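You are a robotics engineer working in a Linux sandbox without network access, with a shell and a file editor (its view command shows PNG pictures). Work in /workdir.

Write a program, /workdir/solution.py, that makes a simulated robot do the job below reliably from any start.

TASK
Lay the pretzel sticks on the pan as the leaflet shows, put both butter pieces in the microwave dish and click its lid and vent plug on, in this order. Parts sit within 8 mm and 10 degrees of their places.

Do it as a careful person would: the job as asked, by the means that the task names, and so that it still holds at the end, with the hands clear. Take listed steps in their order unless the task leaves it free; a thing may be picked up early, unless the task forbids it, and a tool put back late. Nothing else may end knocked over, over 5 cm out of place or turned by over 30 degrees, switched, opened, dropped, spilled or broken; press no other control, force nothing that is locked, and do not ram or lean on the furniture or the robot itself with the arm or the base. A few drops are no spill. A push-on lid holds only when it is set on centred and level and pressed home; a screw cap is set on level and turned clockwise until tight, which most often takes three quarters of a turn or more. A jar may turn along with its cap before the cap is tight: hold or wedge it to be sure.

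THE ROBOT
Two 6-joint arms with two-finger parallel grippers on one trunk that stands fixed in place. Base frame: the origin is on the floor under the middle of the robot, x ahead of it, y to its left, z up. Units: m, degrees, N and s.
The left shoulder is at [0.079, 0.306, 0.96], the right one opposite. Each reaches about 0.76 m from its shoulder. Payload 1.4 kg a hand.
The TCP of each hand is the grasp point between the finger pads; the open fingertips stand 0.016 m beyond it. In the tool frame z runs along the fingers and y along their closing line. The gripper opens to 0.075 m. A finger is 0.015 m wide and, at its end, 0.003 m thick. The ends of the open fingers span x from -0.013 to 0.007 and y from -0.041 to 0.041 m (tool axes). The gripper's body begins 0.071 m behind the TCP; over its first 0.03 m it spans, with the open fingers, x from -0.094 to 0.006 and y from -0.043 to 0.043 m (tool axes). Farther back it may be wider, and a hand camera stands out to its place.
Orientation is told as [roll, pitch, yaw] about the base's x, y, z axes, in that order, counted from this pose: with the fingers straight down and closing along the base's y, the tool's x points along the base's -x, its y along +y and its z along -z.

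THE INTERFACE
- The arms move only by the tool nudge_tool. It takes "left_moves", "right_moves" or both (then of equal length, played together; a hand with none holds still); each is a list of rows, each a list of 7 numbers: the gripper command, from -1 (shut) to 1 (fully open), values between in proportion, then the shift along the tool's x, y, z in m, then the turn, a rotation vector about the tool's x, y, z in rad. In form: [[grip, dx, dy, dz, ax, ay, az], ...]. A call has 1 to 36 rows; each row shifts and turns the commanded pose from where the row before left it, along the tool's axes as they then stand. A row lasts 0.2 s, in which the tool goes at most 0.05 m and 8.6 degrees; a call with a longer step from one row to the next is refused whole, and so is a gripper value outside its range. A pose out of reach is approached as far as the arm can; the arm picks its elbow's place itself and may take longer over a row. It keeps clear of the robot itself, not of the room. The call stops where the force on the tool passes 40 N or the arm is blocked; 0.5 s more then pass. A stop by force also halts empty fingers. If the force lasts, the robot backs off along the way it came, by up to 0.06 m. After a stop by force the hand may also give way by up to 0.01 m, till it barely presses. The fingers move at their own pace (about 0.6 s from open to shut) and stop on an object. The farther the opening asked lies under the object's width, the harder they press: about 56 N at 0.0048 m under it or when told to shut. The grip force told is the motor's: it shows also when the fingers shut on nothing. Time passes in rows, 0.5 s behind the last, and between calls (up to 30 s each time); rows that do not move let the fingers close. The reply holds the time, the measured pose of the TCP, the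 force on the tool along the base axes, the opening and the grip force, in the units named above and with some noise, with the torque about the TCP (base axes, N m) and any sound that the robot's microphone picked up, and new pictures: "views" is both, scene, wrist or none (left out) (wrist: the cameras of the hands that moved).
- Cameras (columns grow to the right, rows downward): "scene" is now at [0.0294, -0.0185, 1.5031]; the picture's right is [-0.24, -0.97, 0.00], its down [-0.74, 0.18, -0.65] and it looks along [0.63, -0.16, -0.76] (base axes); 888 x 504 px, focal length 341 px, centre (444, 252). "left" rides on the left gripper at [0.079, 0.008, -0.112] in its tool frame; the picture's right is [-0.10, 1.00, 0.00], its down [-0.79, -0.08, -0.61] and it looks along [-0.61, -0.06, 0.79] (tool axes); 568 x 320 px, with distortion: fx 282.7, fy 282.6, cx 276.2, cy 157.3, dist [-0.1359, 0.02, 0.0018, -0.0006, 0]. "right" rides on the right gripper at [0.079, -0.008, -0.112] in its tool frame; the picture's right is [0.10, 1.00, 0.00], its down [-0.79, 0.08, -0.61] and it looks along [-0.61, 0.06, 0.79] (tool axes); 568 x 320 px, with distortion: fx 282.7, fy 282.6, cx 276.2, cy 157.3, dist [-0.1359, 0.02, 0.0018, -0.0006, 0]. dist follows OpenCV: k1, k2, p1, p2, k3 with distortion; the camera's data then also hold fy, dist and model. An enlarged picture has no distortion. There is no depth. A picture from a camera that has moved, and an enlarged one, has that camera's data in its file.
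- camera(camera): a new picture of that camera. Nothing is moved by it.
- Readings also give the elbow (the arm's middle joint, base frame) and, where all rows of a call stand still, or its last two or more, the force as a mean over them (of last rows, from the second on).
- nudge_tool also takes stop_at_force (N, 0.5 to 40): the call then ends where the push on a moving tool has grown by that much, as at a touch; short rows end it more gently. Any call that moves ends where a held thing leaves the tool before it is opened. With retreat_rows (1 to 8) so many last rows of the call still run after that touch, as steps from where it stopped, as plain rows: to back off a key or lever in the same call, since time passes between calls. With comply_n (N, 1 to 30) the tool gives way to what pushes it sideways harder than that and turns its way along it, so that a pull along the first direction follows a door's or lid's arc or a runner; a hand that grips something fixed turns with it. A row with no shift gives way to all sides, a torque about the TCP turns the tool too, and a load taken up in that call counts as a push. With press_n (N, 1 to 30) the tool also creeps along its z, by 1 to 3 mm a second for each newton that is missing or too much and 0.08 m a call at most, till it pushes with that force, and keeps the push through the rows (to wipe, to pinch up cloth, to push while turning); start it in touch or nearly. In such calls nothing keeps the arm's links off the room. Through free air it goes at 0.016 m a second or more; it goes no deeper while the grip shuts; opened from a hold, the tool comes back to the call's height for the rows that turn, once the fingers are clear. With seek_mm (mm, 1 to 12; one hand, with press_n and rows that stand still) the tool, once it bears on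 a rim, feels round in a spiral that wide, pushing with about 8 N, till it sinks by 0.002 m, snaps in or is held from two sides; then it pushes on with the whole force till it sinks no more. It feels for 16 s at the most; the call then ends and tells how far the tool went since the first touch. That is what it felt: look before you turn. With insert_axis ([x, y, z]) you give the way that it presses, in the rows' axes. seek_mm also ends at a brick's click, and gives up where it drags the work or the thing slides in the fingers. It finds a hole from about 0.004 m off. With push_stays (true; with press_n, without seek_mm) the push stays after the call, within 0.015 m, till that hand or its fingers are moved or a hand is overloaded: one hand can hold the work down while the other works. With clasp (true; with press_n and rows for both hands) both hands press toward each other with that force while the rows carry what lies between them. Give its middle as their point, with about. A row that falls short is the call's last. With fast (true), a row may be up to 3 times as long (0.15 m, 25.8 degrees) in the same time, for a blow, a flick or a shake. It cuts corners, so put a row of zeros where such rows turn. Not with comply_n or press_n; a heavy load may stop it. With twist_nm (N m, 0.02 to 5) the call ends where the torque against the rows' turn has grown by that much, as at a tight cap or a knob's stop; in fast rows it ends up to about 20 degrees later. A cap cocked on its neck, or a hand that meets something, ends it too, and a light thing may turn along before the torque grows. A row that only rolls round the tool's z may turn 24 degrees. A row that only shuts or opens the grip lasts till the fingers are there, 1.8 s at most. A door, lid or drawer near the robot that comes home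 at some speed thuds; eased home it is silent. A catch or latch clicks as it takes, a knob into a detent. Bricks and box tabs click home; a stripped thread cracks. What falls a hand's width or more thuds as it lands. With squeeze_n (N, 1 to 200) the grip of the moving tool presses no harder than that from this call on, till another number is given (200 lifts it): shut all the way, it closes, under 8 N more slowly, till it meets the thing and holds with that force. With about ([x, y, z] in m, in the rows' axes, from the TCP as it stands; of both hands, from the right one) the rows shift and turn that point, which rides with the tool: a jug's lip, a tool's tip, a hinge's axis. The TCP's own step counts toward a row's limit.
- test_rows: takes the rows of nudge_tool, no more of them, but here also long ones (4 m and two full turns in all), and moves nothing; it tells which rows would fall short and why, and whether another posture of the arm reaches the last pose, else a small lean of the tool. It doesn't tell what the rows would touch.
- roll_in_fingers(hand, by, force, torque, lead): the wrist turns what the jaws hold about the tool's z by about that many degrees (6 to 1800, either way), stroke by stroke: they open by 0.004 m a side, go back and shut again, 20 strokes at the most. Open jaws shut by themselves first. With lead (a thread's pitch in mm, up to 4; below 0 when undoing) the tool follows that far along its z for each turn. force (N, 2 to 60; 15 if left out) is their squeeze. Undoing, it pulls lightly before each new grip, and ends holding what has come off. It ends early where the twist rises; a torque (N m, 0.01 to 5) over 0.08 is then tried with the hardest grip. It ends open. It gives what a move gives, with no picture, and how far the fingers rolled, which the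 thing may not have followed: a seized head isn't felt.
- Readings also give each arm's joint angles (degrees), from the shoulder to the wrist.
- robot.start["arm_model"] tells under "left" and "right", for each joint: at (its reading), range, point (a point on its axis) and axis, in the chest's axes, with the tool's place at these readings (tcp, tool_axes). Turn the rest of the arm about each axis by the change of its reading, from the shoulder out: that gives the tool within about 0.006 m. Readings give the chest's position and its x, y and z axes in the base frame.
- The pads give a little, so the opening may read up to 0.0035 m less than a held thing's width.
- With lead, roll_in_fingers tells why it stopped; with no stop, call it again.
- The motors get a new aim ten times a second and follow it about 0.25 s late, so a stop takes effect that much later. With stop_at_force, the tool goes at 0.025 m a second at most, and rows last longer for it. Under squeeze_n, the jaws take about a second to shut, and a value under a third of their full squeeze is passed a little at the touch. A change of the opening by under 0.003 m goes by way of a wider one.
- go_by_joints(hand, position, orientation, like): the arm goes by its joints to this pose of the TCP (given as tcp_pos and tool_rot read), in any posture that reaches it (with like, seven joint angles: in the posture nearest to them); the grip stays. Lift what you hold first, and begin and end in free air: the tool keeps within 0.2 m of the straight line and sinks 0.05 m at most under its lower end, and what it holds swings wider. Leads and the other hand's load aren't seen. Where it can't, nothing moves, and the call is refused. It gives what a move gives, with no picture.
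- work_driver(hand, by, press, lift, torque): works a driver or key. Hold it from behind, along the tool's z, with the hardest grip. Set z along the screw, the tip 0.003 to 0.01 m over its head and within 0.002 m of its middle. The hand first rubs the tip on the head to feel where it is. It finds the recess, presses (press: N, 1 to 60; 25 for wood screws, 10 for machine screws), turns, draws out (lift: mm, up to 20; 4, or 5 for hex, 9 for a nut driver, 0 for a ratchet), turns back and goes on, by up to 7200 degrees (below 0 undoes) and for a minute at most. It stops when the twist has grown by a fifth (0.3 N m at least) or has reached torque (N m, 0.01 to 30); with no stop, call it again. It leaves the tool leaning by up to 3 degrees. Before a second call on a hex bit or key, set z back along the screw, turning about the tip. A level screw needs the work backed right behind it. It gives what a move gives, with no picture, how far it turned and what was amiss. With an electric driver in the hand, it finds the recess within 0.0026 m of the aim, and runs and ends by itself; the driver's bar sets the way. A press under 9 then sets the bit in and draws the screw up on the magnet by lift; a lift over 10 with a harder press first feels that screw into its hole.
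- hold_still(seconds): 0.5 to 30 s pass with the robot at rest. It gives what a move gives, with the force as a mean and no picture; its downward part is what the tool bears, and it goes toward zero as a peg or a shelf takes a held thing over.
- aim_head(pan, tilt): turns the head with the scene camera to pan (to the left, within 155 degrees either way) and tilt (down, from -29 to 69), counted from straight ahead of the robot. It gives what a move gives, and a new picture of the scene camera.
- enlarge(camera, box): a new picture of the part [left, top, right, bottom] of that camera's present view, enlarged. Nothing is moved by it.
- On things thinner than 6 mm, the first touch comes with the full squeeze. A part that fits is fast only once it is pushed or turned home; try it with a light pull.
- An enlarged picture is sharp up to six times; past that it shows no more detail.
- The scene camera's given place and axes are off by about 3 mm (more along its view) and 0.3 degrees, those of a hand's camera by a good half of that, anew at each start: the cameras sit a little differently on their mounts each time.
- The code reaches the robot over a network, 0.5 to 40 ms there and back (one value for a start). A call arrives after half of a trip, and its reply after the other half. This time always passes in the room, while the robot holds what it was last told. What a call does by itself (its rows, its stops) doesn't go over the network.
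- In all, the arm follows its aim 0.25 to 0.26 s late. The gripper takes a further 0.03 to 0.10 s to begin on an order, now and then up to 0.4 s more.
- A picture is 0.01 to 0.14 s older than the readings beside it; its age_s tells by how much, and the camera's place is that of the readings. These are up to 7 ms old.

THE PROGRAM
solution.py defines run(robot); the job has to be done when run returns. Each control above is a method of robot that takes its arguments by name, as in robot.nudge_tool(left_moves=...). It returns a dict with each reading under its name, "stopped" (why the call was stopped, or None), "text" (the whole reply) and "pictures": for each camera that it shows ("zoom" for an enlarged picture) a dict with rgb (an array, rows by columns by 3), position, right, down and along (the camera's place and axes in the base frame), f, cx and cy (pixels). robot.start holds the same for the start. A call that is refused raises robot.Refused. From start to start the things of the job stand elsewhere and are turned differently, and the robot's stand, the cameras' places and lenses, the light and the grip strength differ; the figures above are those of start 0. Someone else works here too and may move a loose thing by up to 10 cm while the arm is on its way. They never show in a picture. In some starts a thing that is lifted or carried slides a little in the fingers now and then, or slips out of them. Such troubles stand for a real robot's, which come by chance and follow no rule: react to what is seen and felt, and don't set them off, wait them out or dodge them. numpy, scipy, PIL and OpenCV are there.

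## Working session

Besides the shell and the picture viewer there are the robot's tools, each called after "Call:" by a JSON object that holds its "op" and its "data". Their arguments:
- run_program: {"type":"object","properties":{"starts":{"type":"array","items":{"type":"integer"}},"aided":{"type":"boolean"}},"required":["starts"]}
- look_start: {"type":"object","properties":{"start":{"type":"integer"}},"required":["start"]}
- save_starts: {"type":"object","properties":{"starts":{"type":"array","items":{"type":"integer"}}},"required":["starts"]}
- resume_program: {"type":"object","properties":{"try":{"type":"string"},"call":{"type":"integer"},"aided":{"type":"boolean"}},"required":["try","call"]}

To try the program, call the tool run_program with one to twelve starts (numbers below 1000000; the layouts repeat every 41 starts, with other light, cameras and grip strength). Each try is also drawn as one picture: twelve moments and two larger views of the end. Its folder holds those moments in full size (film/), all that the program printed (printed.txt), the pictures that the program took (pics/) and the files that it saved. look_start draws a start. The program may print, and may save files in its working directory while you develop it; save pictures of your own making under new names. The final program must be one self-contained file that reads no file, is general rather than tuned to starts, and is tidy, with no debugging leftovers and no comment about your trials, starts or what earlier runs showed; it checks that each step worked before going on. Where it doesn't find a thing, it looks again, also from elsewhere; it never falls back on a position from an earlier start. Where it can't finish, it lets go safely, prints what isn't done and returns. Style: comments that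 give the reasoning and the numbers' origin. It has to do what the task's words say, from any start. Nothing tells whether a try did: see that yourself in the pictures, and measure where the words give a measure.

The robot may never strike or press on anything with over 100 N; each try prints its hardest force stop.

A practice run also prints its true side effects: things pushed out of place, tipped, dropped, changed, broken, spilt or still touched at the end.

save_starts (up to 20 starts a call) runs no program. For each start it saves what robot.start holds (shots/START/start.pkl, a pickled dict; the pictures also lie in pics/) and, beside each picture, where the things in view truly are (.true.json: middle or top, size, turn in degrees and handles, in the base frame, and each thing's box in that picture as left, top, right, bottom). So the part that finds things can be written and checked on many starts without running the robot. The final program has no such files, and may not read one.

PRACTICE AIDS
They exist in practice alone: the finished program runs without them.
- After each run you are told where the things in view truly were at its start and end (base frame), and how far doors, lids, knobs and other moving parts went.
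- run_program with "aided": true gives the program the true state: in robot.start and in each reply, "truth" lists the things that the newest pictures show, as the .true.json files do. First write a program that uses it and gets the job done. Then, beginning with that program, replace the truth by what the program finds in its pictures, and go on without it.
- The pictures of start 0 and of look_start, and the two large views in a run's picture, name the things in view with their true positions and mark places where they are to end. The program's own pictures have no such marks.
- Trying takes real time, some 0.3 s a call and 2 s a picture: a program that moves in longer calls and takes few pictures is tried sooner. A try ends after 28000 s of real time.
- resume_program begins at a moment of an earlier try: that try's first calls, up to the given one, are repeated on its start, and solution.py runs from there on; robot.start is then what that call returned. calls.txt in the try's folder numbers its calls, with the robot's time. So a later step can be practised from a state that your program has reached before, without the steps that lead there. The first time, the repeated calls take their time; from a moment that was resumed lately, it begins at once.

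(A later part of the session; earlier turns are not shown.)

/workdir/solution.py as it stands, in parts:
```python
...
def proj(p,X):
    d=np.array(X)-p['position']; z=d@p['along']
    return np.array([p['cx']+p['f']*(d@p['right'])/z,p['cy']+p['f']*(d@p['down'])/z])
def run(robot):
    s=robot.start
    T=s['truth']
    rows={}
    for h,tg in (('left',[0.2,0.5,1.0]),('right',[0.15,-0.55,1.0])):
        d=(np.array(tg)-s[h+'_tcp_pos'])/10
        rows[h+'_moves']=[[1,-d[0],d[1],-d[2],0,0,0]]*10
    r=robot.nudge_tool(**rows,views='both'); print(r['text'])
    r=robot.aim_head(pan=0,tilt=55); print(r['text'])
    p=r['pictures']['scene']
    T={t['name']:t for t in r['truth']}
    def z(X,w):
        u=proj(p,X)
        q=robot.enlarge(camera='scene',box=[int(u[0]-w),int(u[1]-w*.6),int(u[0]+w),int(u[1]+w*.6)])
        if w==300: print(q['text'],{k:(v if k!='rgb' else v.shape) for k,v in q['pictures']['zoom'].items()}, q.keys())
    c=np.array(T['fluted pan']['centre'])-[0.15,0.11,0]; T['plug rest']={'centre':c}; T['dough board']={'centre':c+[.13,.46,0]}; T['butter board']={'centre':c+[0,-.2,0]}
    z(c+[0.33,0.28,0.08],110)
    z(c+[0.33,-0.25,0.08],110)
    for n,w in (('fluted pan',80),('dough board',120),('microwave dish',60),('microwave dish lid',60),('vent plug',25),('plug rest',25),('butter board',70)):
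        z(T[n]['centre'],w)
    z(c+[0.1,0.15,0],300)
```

View /workdir/pics/a.png

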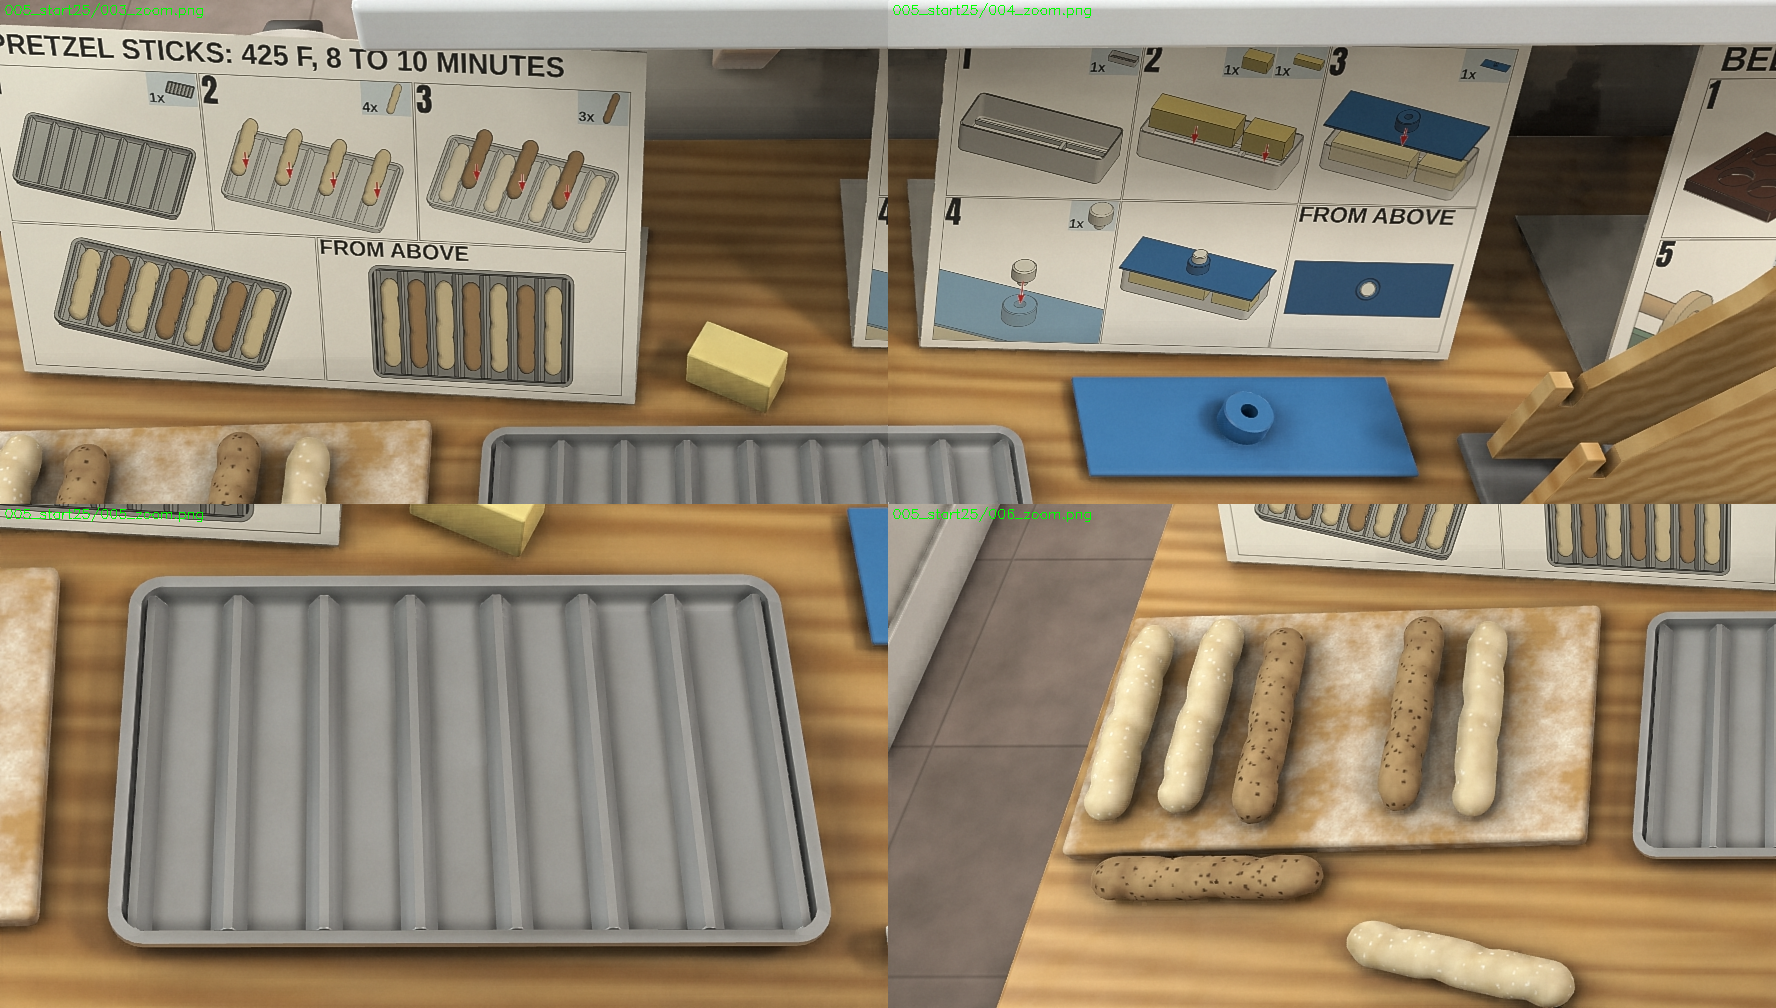

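View /workdir/pics/b.png

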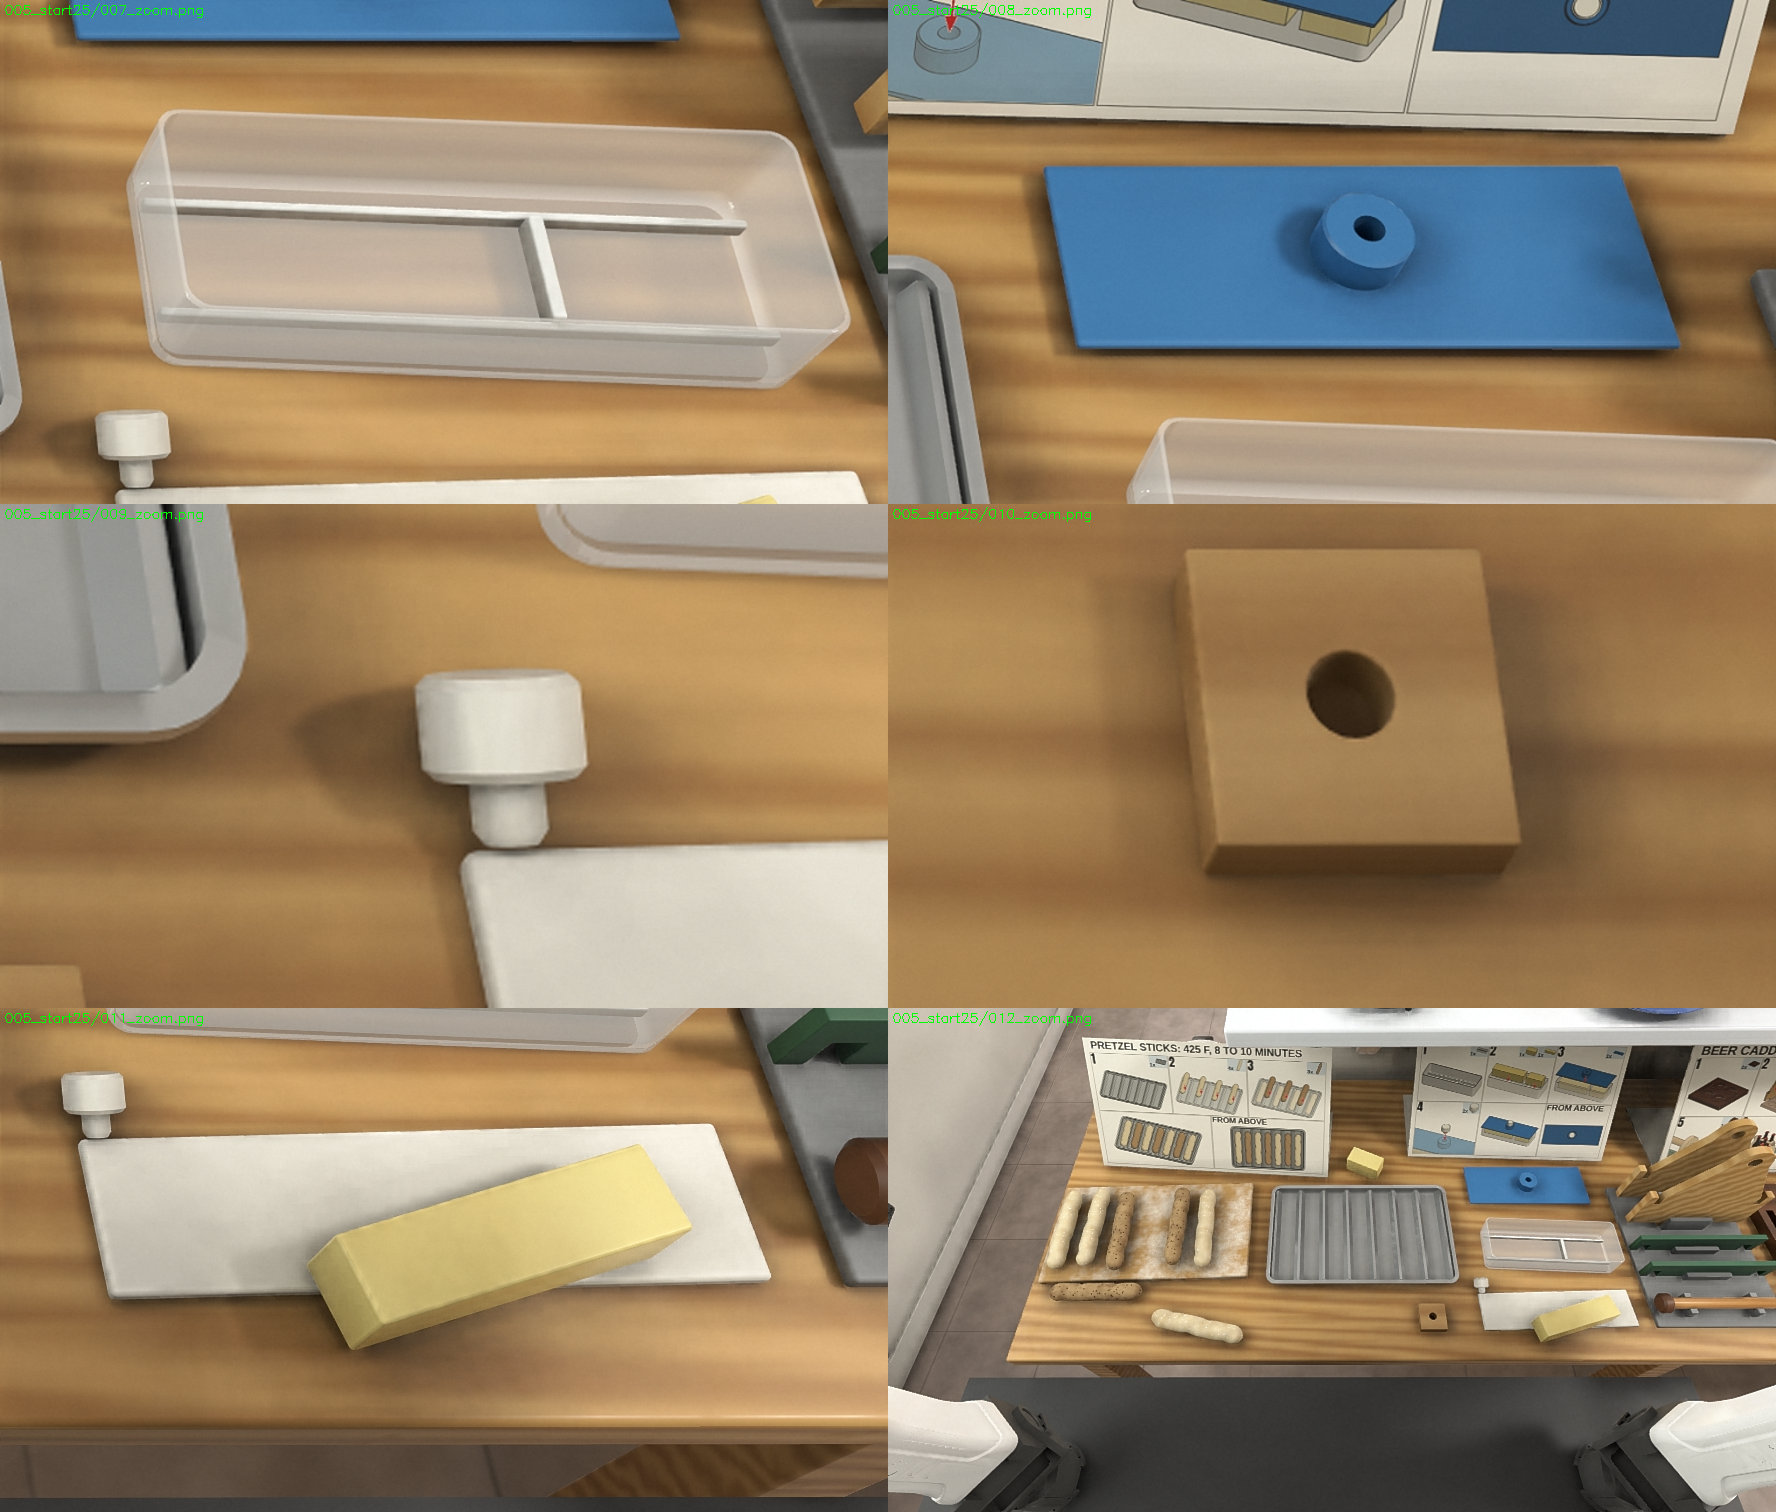

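View /workdir/runs/005_start25/film.png

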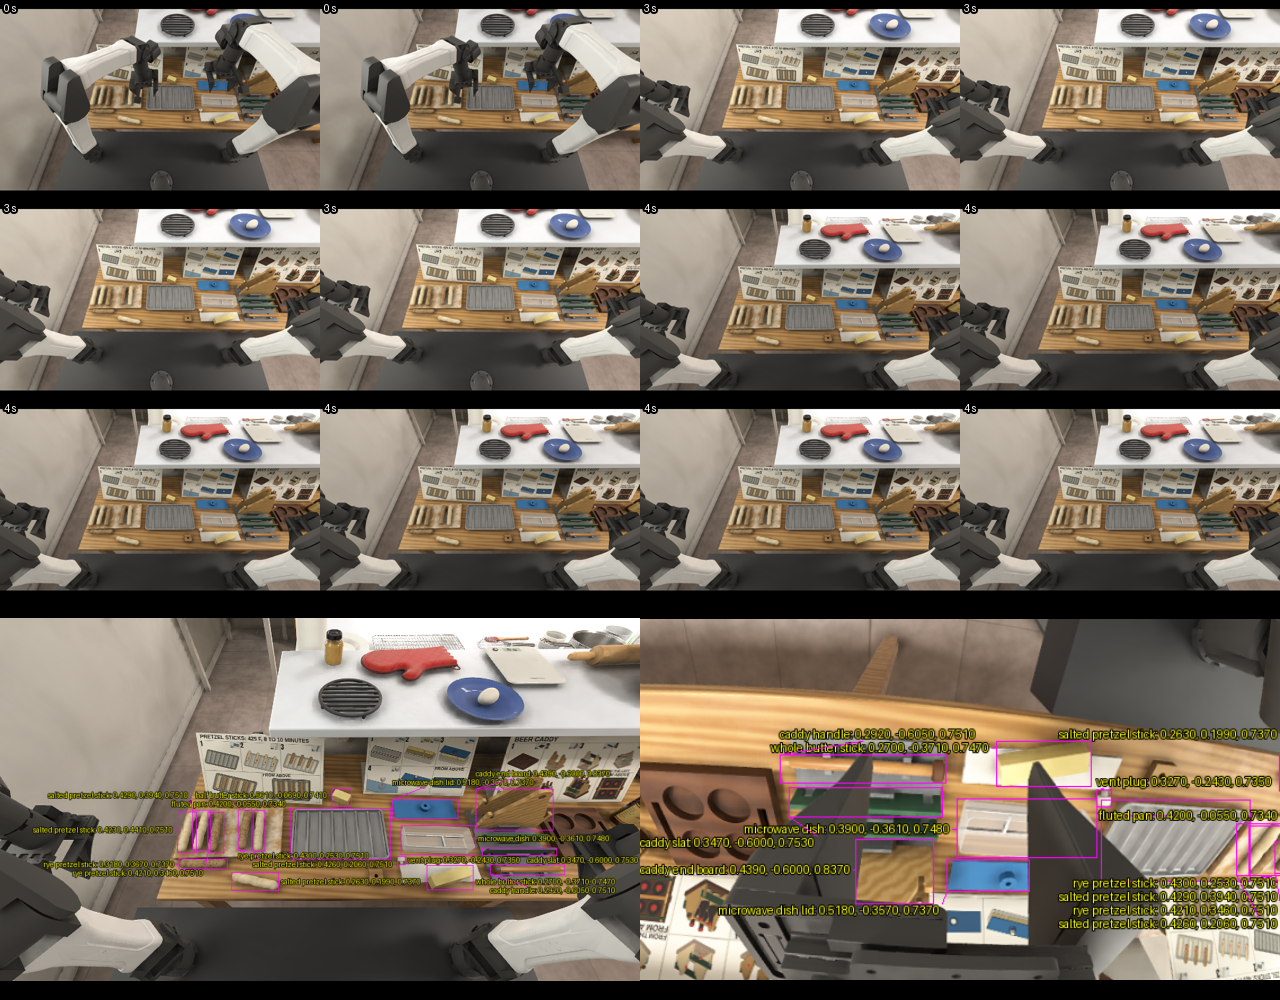

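View /workdir/pics/a.png

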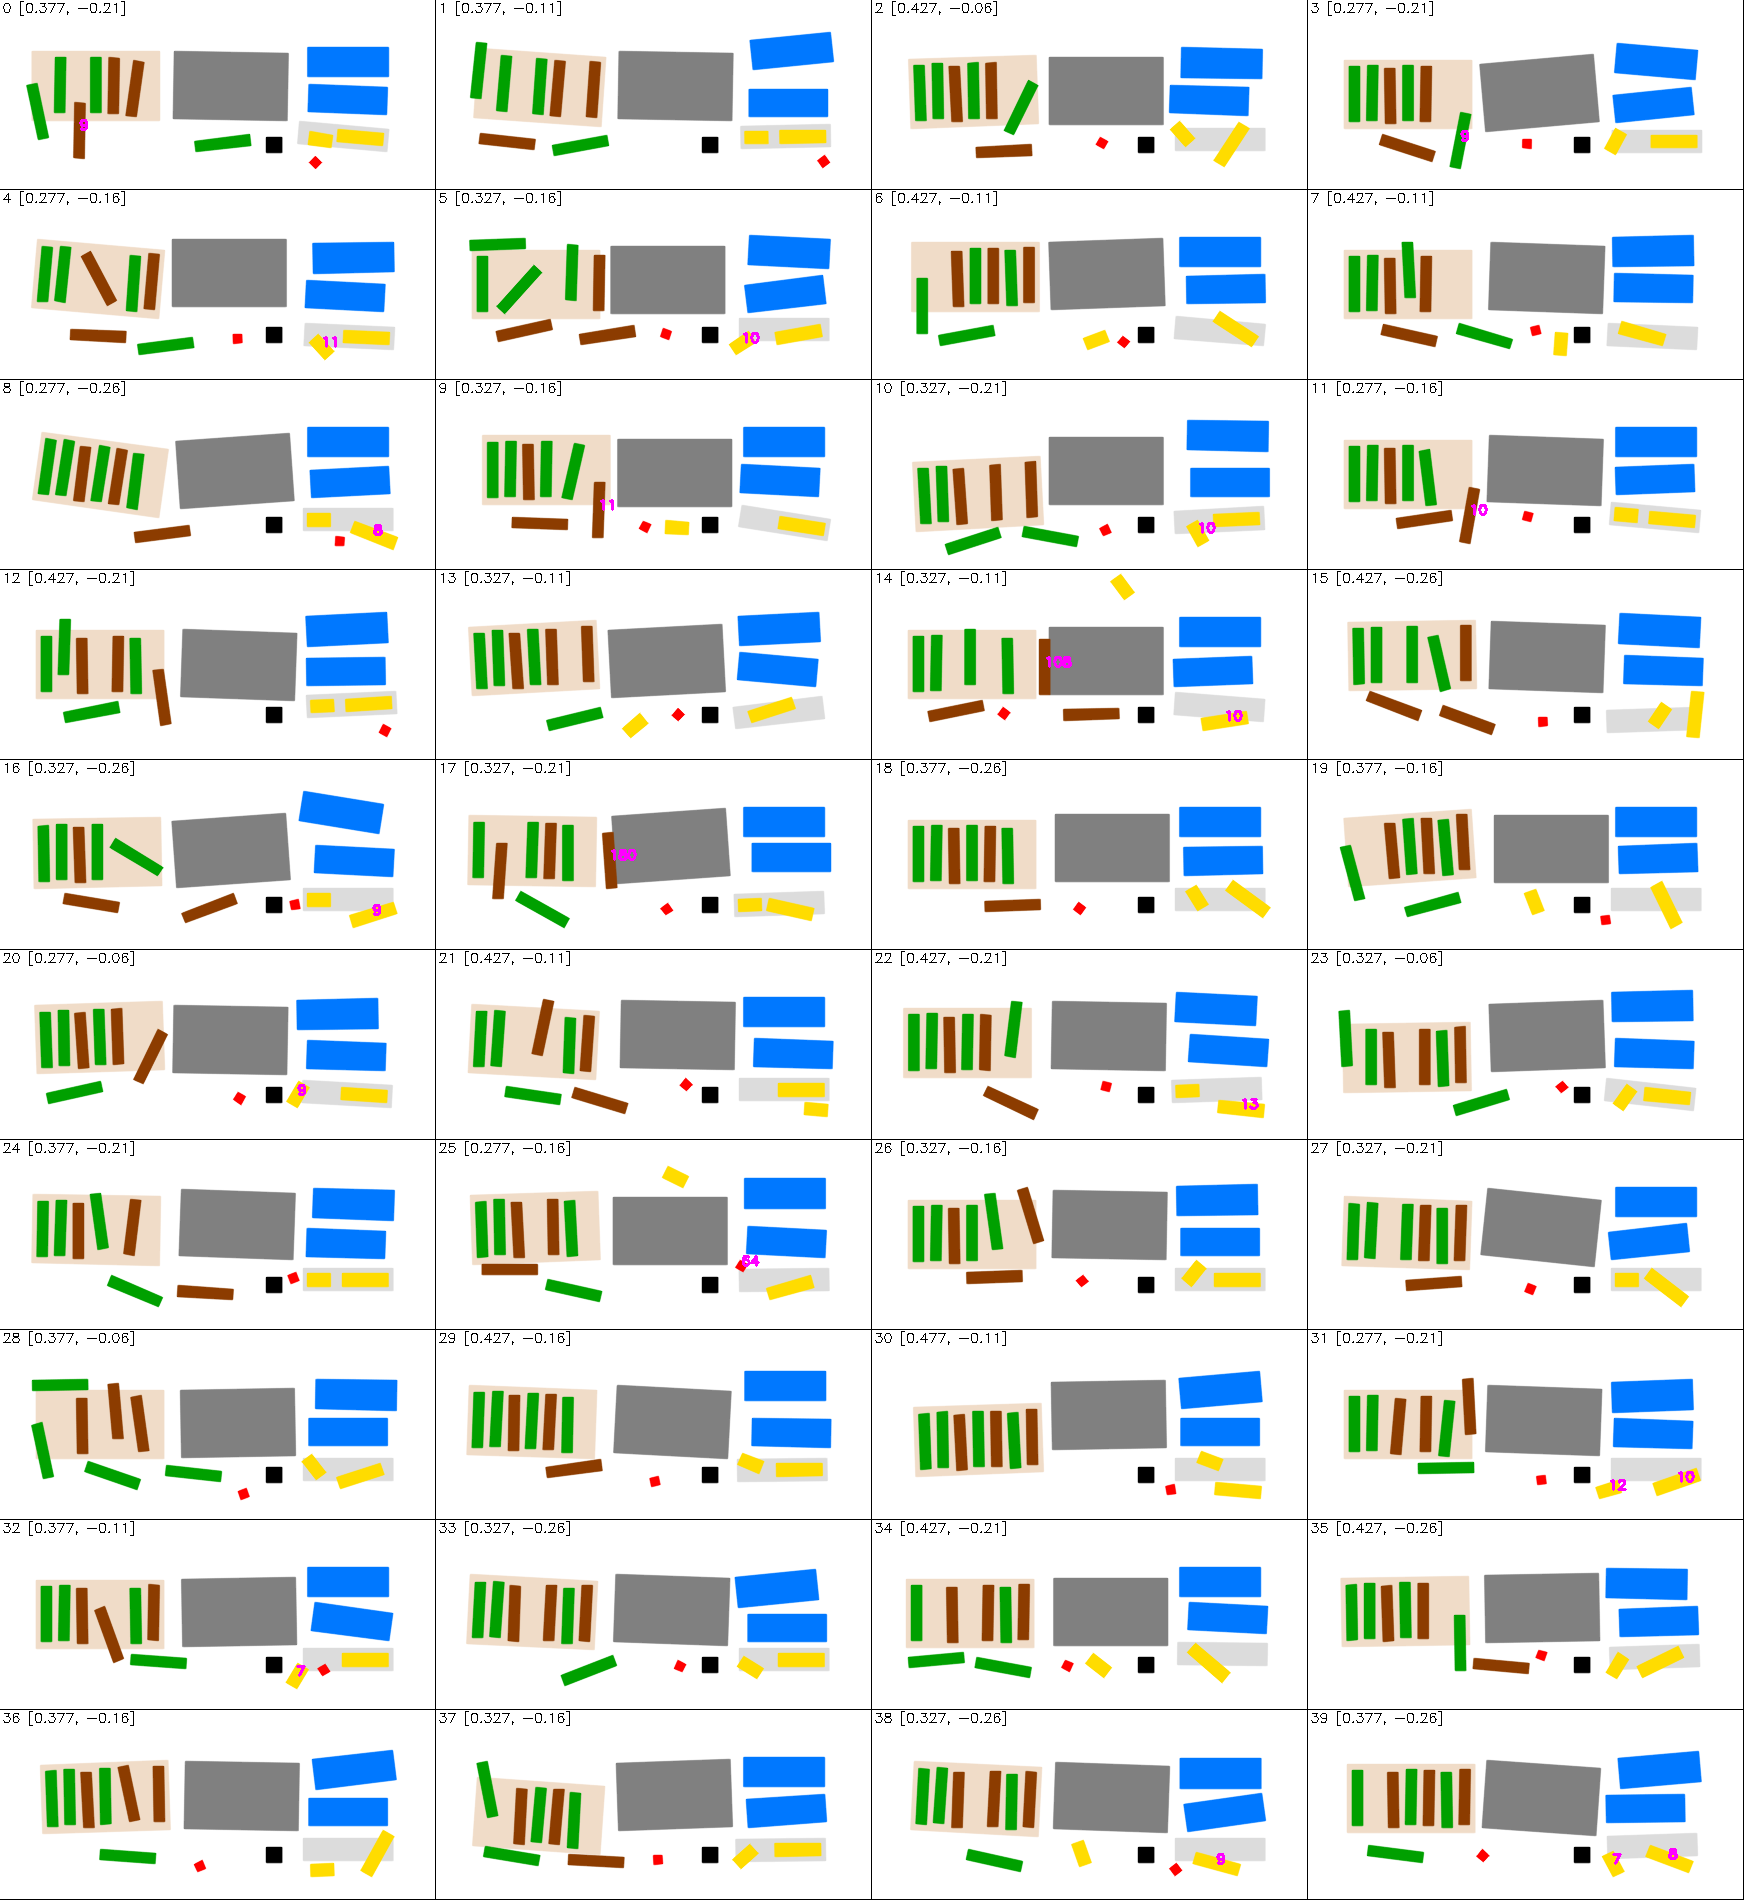

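```bash
cd /workdir; mkdir -p src; cat > dev/base0.py <<'E'
import numpy as np, cv2, json, pickle
from scipy.spatial.transform import Rotation as Rot
def load(f):
    p=json.load(open(f.replace('.png','.json')))
    p={k:(np.array(v) if isinstance(v,list) else v) for k,v in p.items()}
    p['rgb']=cv2.imread(f)[:,:,::-1].copy(); return p
def proj(p,X):
    d=np.array(X)-p['position']; z=d@p['along']
    return np.stack([p['cx']+p['f']*(d@p['right'])/z,p['cy']+p['f']*(d@p['down'])/z],-1)
def back(p,u,z):
    u=np.array(u,float)
    d=p['along']+(u[...,:1]-p['cx'])/p['f']*p['right']+(u[...,1:]-p['cy'])/p['f']*p['down']
    return p['position']+d*((z-p['position'][2])/d[...,2:])
def ortho(p,c,yaw,z,L,W,res):
    a=np.radians(yaw); ex=np.array([np.cos(a),np.sin(a),0]); ey=np.array([-np.sin(a),np.cos(a),0])
    xs=np.arange(-L/2,L/2+1e-9,res); ys=np.arange(W/2,-W/2-1e-9,-res)
    X=np.array([c[0],c[1],z])+xs[None,:,None]*ex+ys[:,None,None]*ey
    u=proj(p,X).astype(np.float32)
    im=cv2.remap(p['rgb'],u[...,0],u[...,1],cv2.INTER_CUBIC)[:,:,::-1].copy()
    return im,xs,ys
E
python3 - <<'E'
import sys; sys.path.insert(0,'dev')
from base0 import *
np.set_printoptions(precision=4,suppress=True,linewidth=200)
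P='runs/005_start25/pics/'
def ticks(im,xs,ys):
    for i,x in enumerate(xs):
        if abs(x*100-round(x*100))<1e-6: cv2.line(im,(i,0),(i,8),(0,0,255)); cv2.putText(im,'%d'%round(x*100),(i-8,20),0,.35,(0,0,255))
    for i,x in enumerate(ys):
        if abs(x*100-round(x*100))<1e-6: cv2.line(im,(0,i),(8,i),(0,0,255)); cv2.putText(im,'%d'%round(x*100),(10,i+3),0,.35,(0,0,255))
    return im
a=ticks(*ortho(load(P+'005_zoom.png'),[.42,-.055],-90,.743,.32,.2,.00025))
b=ticks(*ortho(load(P+'007_zoom.png'),[.39,-.361],-93,.735,.32,.12,.00025))
cv2.imwrite('pics/a.png',np.vstack([a,b]))
p=load(P+'008_zoom.png')
for z in (.733,.735,.737): 
    q=back(p,[[156,167],[730,167],[791,346],[190,346]],z); print(z,np.linalg.norm(q-np.roll(q,1,0),axis=1),q.mean(0))
for z in (.748,.75): print(back(p,[[481,228],[465,228],[497,228],[435,228],[527,228]],z))
for s in (0,1,7):
  st=pickle.load(open(f'shots/{s}/start.pkl','rb'))
  for h in ('left','right'):
    m=st['arm_model'][h]; T=np.eye(4)
    q=np.radians(np.array([0,0,0,90,90,90,0])-m['at']); out=[]
    for i in range(7):
        a=np.array(m['axis'][i]); pt=np.array(m['point'][i])
        if i!=2: out.append(np.r_[T[:3,:3]@pt+T[:3,3],T[:3,:3]@a])
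        R=Rot.from_rotvec(a/max(np.linalg.norm(a),1e-9)*q[i]).as_matrix(); M=np.eye(4); M[:3,:3]=R; M[:3,3]=pt-R@pt; T=T@M
    if s==0: print(np.array(out))
    print(T[:3,:3]@m['tcp']+T[:3,3], (T[:3,:3]@np.array(m['tool_axes']).T).ravel())
    R=Rot.from_euler('xyz',st[h+'_tool_rot'],degrees=True).as_matrix()@np.diag([-1,1,-1]); c=st['pictures'][h]
    print('  cam',R.T@(c['position']-st[h+'_tcp_pos']),R.T@c['right'],R.T@c['along'], np.abs(R-np.array(m['tool_axes']).T).max())
E
```

```text
0.733 [0.077  0.2125 0.077  0.212 ] [ 0.5198 -0.3643  0.733 ]
0.735 [0.0768 0.2119 0.0768 0.2114] [ 0.5185 -0.3634  0.735 ]
0.737 [0.0766 0.2114 0.0766 0.2108] [ 0.5172 -0.3624  0.737 ]
[[ 0.5213 -0.365   0.748 ]
 [ 0.5213 -0.3593  0.748 ]
 [ 0.5213 -0.3707  0.748 ]
 [ 0.5213 -0.3486  0.748 ]
 [ 0.5213 -0.3814  0.748 ]]
[[ 0.52   -0.364   0.75  ]
 [ 0.52   -0.3583  0.75  ]
 [ 0.52   -0.3697  0.75  ]
 [ 0.52   -0.3477  0.75  ]
 [ 0.52   -0.3804  0.75  ]]
[[ 0.06    0.3    -0.0409  0.      0.     -1.    ]
 [ 0.08    0.2999 -0.      0.0001  1.      0.    ]
 [ 0.0801  0.2999  0.264   0.0001  1.     -0.    ]
 [ 0.325   0.2999  0.324   0.0001  1.      0.    ]
 [ 0.3645  0.3     0.25    1.     -0.0001  0.0001]
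 [ 0.3251  0.3     0.2147 -0.      0.      1.    ]]
[0.281  0.3    0.0837] [-1.      0.0001  0.      0.0001  1.     -0.     -0.0001 -0.     -1.    ]
  cam [ 0.0798  0.0076 -0.1137] [-0.0971  0.9953 -0.0018] [-0.6081 -0.0579  0.7917] 0.000790651415223732
[[ 0.06   -0.3    -0.0409  0.      0.      1.    ]
 [ 0.08   -0.3     0.     -0.0001  1.      0.    ]
 [ 0.08   -0.2999  0.264  -0.0001  1.     -0.    ]
 [ 0.325  -0.2999  0.3241 -0.0001  1.     -0.    ]
 [ 0.3645 -0.3     0.2501 -1.     -0.0001  0.    ]
 [ 0.325  -0.3     0.2148  0.      0.     -1.    ]]
[ 0.281  -0.3     0.0837] [-1.     -0.0001  0.     -0.0002  1.      0.     -0.      0.     -1.    ]
  cam [ 0.0788 -0.0072 -0.1137] [ 0.0979  0.9953 -0.0017] [-0.6066  0.0611  0.7927] 0.0008359638314195785
[0.281  0.3    0.0837] [-1.      0.0001  0.      0.      1.     -0.0001  0.     -0.     -1.    ]
  cam [ 0.0785  0.0078 -0.1139] [-0.0973  0.9953 -0.0008] [-0.6084 -0.059   0.7915] 0.000526535498373934
[ 0.281  -0.3     0.0837] [-1.     -0.      0.      0.      1.      0.0001 -0.      0.     -1.    ]
  cam [ 0.079  -0.0087 -0.1137] [ 0.0981  0.9952 -0.0013] [-0.609   0.0611  0.7908] 0.0006912355596107366
[0.281  0.2999 0.0837] [-1.     -0.0001  0.0001 -0.      1.     -0.0001 -0.0001 -0.0001 -1.    ]
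  cam [ 0.0796  0.0083 -0.1139] [-0.0991  0.9951 -0.0023] [-0.608  -0.0588  0.7919] 0.0008359319321361199
[ 0.281  -0.3     0.0837] [-1.     -0.      0.0001  0.      1.     -0.     -0.0001 -0.     -1.    ]
  cam [ 0.0786 -0.0072 -0.1137] [ 0.0963  0.9953 -0.0017] [-0.6086  0.0602  0.7913] 0.0005453177327606358
```

View /workdir/pics/a.png

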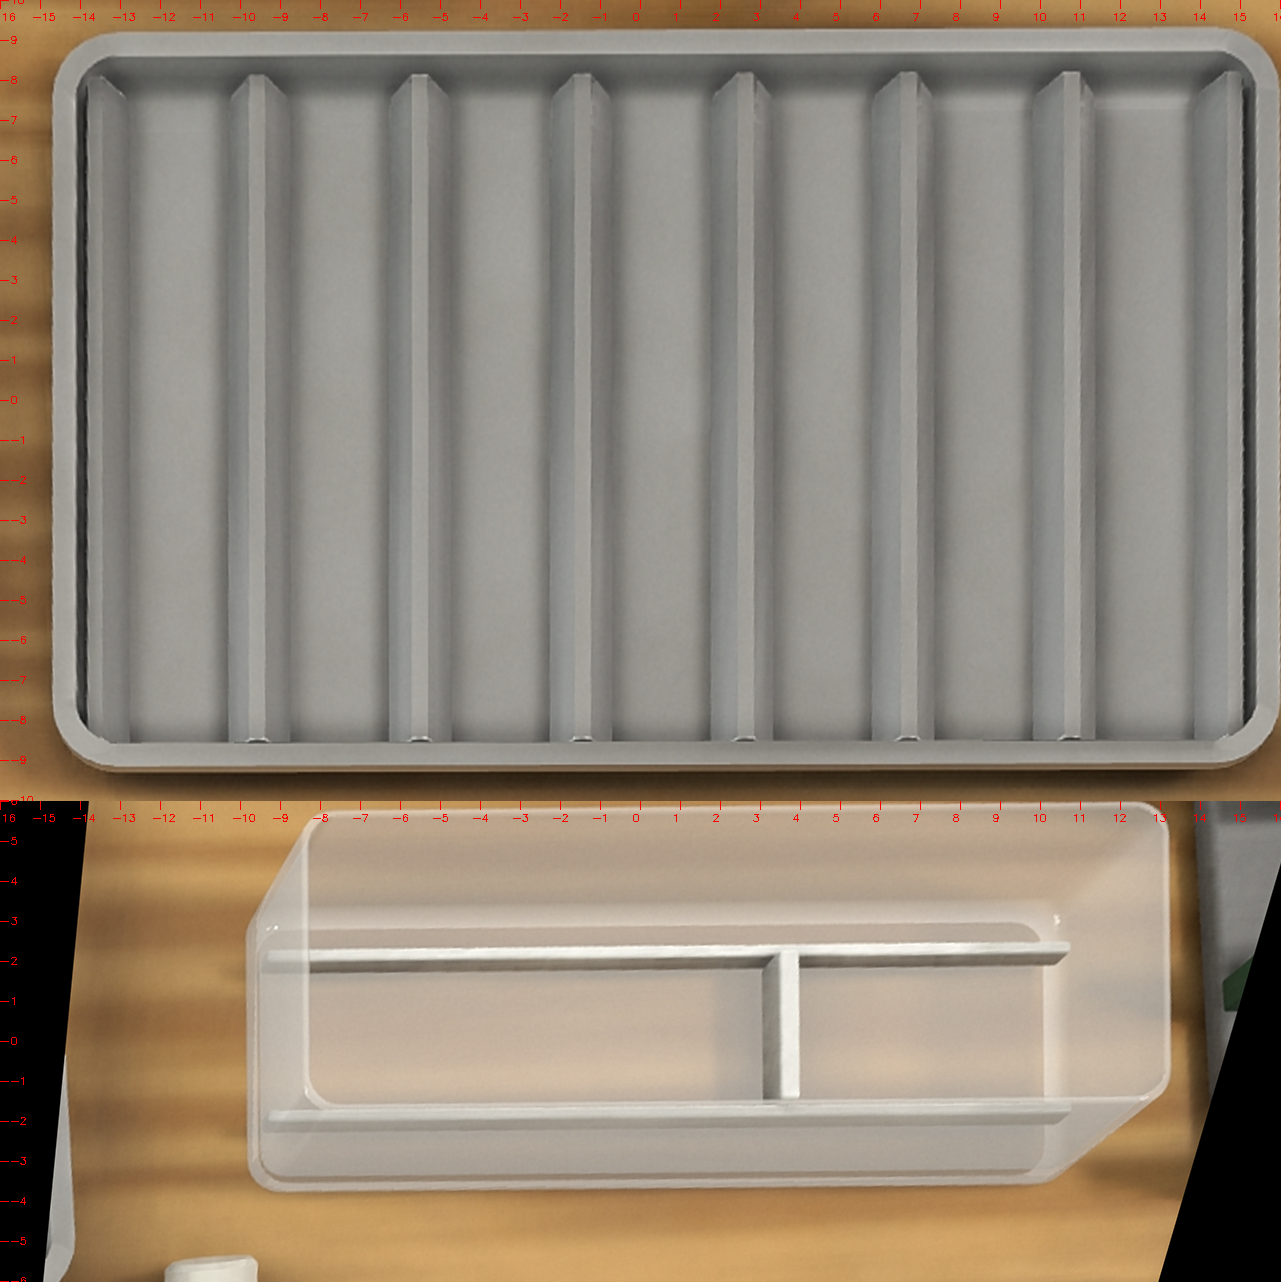

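```bash
cd /workdir; cat > dev/kin0.py <<'E'
import numpy as np, cv2, pickle, time
from scipy.spatial.transform import Rotation as Rot
DOWN=np.diag([-1.,1,-1])
def rotvec(v): return Rot.from_rotvec(v).as_matrix()
def logrot(R): return Rot.from_matrix(R).as_rotvec()
def rpy(r,p,y): return Rot.from_euler('xyz',[r,p,y],degrees=True).as_matrix()@DOWN
SIDE={'left':1,'right':-1}
def ik(hand,pos,R):
    s=SIDE[hand]
    w=pos+R@[-0.044,0,-0.1663]-[0.06,0.3*s,0.96]
    az=np.arctan2(w[1],w[0])
    M=rotvec([0,0,-az])@R@DOWN
    p,a,b=Rot.from_matrix(M).as_euler('YXZ')
    r=np.hypot(w[0],w[1])+0.074*np.sin(p)-0.02; z=w[2]+0.074*np.cos(p)
    d=np.hypot(r,z); l1=0.264; l2=np.hypot(.245,.06)
    if d>l1+l2: return None,d
    e=np.arccos((d*d-l1*l1-l2*l2)/(2*l1*l2))
    q2=np.arctan2(r,z)-np.arctan2(l2*np.sin(e),l1+l2*np.cos(e))
    q4=e+np.arctan2(.06,.245)
    return np.degrees([-s*az,q2,q4,p-q2-q4+np.pi,np.pi/2+s*a,s*b]),d
class Arm:
    def __init__(s,robot,hand,log):
        s.robot=robot; s.hand=hand; s.log=log; s.read(robot.start); s.cp=s.p.copy(); s.cR=s.R.copy(); s.grip=1
    def read(s,r):
        s.p=np.array(r[s.hand+'_tcp_pos']); s.R=rpy(*r[s.hand+'_tool_rot']); s.r=r
    def go(s,p,R=None,step=0.04,extra=0,**kw):
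        R=s.cR if R is None else R; p=np.array(p,float)
        w=logrot(s.cR.T@R); n=int(max(1,np.ceil(np.linalg.norm(p-s.cp)/step),np.ceil(np.linalg.norm(w)/0.14)))
        rows=[]; Rk=s.cR
        for k in range(n):
            rows.append([s.grip,*(Rk.T@(p-s.cp)/n),*(w/n)]); Rk=Rk@rotvec(w/n)
        rows+=[[s.grip,0,0,0,0,0,0]]*extra
        t=time.time()
        r=s.robot.nudge_tool(**{s.hand+'_moves':[[float(x) for x in row] for row in rows]},**kw)
        s.cp=p; s.cR=R; s.read(r)
        s.log.append(dict({k:v for k,v in r.items() if k!='pictures'},hand=s.hand,cp=p,cR=R,pictures=r.get('pictures')))
        print(s.hand[0],'%.1f'%r['clock'],np.round(p,4),'err',np.round((s.p-p)*1e3,1),np.round(np.degrees(logrot(s.R@R.T)),1),'F',r[s.hand+'_contact_force'],r[s.hand+'_finger_gap'],r['stopped'] or '','%.1fs'%(time.time()-t))
        return r
E
cat > dev/e1.py <<'E'
def run(robot):
    log=[]; L=Arm(robot,'left',log); Rr=Arm(robot,'right',log)
    T={t['name']:t for t in robot.start['truth']}
    c=np.array(T['fluted pan']['centre'])
    rng=np.random.default_rng(1)
    Rr.go([.2,-.5,1.0],rpy(0,0,-30))
    for A in (L,Rr):
        A.go([c[0]-.08,c[1]+SIDE[A.hand]*.1,.95],rpy(0,-10,0))
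        k=0
        while k<24:
            p=c+rng.uniform([-.1,-.1,.06],[.03,.1,.2]); R=rpy(rng.uniform(-12,12),rng.uniform(-30,0),rng.uniform(-60,60)-SIDE[A.hand]*20)
            q,d=ik(A.hand,p,R)
            if d>.505 or abs(q[5])>110 or q[3]>85: continue
            r=A.go(p,R,views='wrist',extra=1); k+=1
        A.go([.33,.1*SIDE[A.hand],.85],rpy(0,-10,0),extra=1)
        for d in ([0,0,0],)*2+([.001,0,0],)*5+([-.001,0,0],)*6+([0,0.001,0],)*6+([0,-0.001,0],)*8+([0,0,.001],)*6+([0,0,-.001],)*8:
            A.go(A.cp+d)
        A.go([.2,.5*SIDE[A.hand],1.0],rpy(0,0,30*SIDE[A.hand]))
    pickle.dump(log,open('log.pkl','wb'))
E
cat dev/kin0.py dev/e1.py > solution.py
```

```text
(no output)
```

Call:
{"op": "run_program", "data": {"starts": [4], "aided": true}}

```text
start 4: the program ran to its end; ended at 166 s after 137 calls; force stops 1, the hardest at 40 N; side effects: none; picture: runs/006_start4/film.png
truly, at the start (base frame, m): fluted pan middle [0.439, -0.042, 0.734], turned -90.0 degrees; salted pretzel stick middle [0.437, 0.443, 0.751], turned -5.0 degrees; rye pretzel stick middle [0.425, 0.301, 0.751], turned -152.0 degrees; salted pretzel stick middle [0.437, 0.396, 0.751], turned -6.0 degrees; rye pretzel stick middle [0.275, 0.303, 0.737], turned 87.0 degrees; salted pretzel stick middle [0.413, 0.21, 0.751], turned -4.0 degrees; rye pretzel stick middle [0.418, 0.162, 0.751], turned -5.0 degrees; salted pretzel stick middle [0.248, 0.125, 0.737], turned -82.0 degrees; microwave dish middle [0.38, -0.347, 0.748], turned -93.0 degrees; whole butter stick middle [0.27, -0.403, 0.747], turned -93.0 degrees; half butter stick middle [0.245, -0.285, 0.747], turned 43.0 degrees; microwave dish lid middle [0.48, -0.369, 0.737], turned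 -89.0 degrees; vent plug middle [0.267, -0.064, 0.736], turned 2.0 degrees; dough board middle [0.425, 0.303, 0.732], turned -95.0 degrees; plug rest middle [0.277, -0.16, 0.731], turned -90.0 degrees; butter board middle [0.273, -0.358, 0.728], turned -93.0 degrees
truly, at the end (base frame, m): fluted pan middle [0.439, -0.042, 0.734], turned -90.0 degrees; salted pretzel stick middle [0.437, 0.443, 0.751], turned -5.0 degrees; rye pretzel stick middle [0.425, 0.301, 0.751], turned -152.0 degrees; salted pretzel stick middle [0.437, 0.396, 0.751], turned -6.0 degrees; rye pretzel stick middle [0.275, 0.303, 0.737], turned 87.0 degrees; salted pretzel stick middle [0.413, 0.21, 0.751], turned -4.0 degrees; rye pretzel stick middle [0.418, 0.162, 0.751], turned -5.0 degrees; salted pretzel stick middle [0.248, 0.125, 0.737], turned -82.0 degrees; microwave dish middle [0.38, -0.347, 0.748], turned -93.0 degrees; whole butter stick middle [0.27, -0.403, 0.747], turned -93.0 degrees; half butter stick middle [0.245, -0.285, 0.747], turned 43.0 degrees; microwave dish lid middle [0.48, -0.369, 0.737], turned -89.0 degrees; vent plug middle [0.267, -0.064, 0.736], turned 2.0 degrees; caddy handle middle [0.292, -0.605, 0.751], turned 0.0 degrees; caddy end board middle [0.439, -0.6, 0.837], turned 0.0 degrees; caddy slat middle [0.347, -0.6, 0.753], turned -90.0 degrees
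 F [-0.5, -1.5, -0.5] 0.075  0.5s
r 146.8 [ 0.329 -0.094  0.85 ] err [ -0.9 -39.6 -14.8] [-1.2 -8.3 13.5] F [0.5, -0.6, -0.3] 0.075  0.6s
r 147.6 [ 0.329 -0.095  0.85 ] err [ -1.  -38.  -14.4] [-1.2 -8.3 13.5] F [0.6, -0.7, -0.6] 0.075  0.6s
r 148.3 [ 0.329 -0.096  0.85 ] err [ -0.3 -38.2 -14.6] [-1.2 -8.3 13.4] F [2.8, 1.4, -1.4] 0.075  0.6s
r 149.0 [ 0.329 -0.097  0.85 ] err [ -0.1 -37.7 -14.7] [-1.2 -8.3 13.3] F [1.0, 1.1, 0.0] 0.075  1.2s
r 149.8 [ 0.329 -0.098  0.85 ] err [ -0.1 -36.7 -14.6] [-1.2 -8.3 13.3] F [1.9, 1.6, -0.6] 0.075  0.6s
r 150.5 [ 0.329 -0.099  0.85 ] err [  0.3 -36.2 -14.5] [-1.2 -8.3 13.3] F [2.5, 2.0, -0.9] 0.075  0.6s
r 151.2 [ 0.329 -0.1    0.85 ] err [  0.4 -36.  -14.3] [-1.2 -8.3 13.3] F [1.9, 2.8, -0.8] 0.075  0.6s
r 152.0 [ 0.329 -0.101  0.85 ] err [  0.3 -36.4 -14. ] [-1.2 -8.4 13.2] F [3.9, 1.9, -0.7] 0.075  0.7s
r 152.7 [ 0.329 -0.102  0.85 ] err [  0.7 -36.9 -14.4] [-1.3 -8.3 13.2] F [1.4, 1.8, 0.0] 0.075  0.6s
r 153.4 [ 0.329 -0.102  0.851] err [  0.4 -36.9 -15.3] [-1.5 -8.3 13.2] F [1.0, 1.9, -2.2] 0.075  0.5s
r 154.2 [ 0.329 -0.102  0.852] err [  0.9 -37.1 -14.6] [-1.3 -8.4 13.2] F [1.4, 1.5, -1.2] 0.075  0.6s
r 154.9 [ 0.329 -0.102  0.853] err [  0.6 -37.2 -14.7] [-1.3 -8.5 13.2] F [1.9, 1.8, -0.8] 0.075  0.5s
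r 155.7 [ 0.329 -0.102  0.854] err [  0.2 -37.4 -15.3] [-1.3 -8.4 13.2] F [2.8, 1.4, -1.0] 0.075  0.5s
r 156.4 [ 0.329 -0.102  0.855] err [ -1.  -38.3 -16.1] [-1.5 -8.2 13.3] F [-0.1, 1.1, -1.0] 0.075  0.5s
r 157.1 [ 0.329 -0.102  0.856] err [ -0.9 -38.4 -17.1] [-1.5 -8.2 13.3] F [0.0, 1.0, -1.0] 0.075  1.1s
r 157.8 [ 0.329 -0.102  0.855] err [ -1.  -38.2 -16.2] [-1.5 -8.2 13.3] F [-0.5, 1.3, 0.2] 0.075  0.5s
r 158.6 [ 0.329 -0.102  0.854] err [ -1.  -38.2 -15.1] [-1.5 -8.2 13.3] F [0.8, 1.0, -1.1] 0.075  0.5s
r 159.3 [ 0.329 -0.102  0.853] err [ -0.8 -38.4 -14.1] [-1.5 -8.2 13.3] F [1.3, 0.7, -0.5] 0.075  0.7s
r 160.1 [ 0.329 -0.102  0.852] err [ -0.5 -38.3 -13.1] [-1.4 -8.3 13.3] F [1.6, 1.8, -0.5] 0.075  0.7s
r 160.8 [ 0.329 -0.102  0.851] err [  0.1 -37.5 -12.6] [-1.3 -8.3 13.3] F [2.4, 1.7, 0.0] 0.075  0.5s
r 161.5 [ 0.329 -0.102  0.85 ] err [  0.7 -37.5 -11.4] [-1.3 -8.5 13.2] F [0.8, 1.3, 1.6] 0.075  0.6s
r 162.2 [ 0.329 -0.102  0.849] err [  1.4 -37.  -10.6] [-1.2 -8.7 13.2] F [0.3, 0.4, 0.1] 0.075  0.5s
r 163.0 [ 0.329 -0.102  0.848] err [  2.1 -36.6  -9.6] [-1.1 -8.9 13.2] F [-1.6, -0.5, 1.1] 0.075  0.6s
r 165.9 [ 0.2 -0.5  1. ] err [ 74.5 -53.5 -18. ] [-1.6 -8.7 13.1] F [-3.1, 5.2, -2.7] 0.075  2.0s
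```

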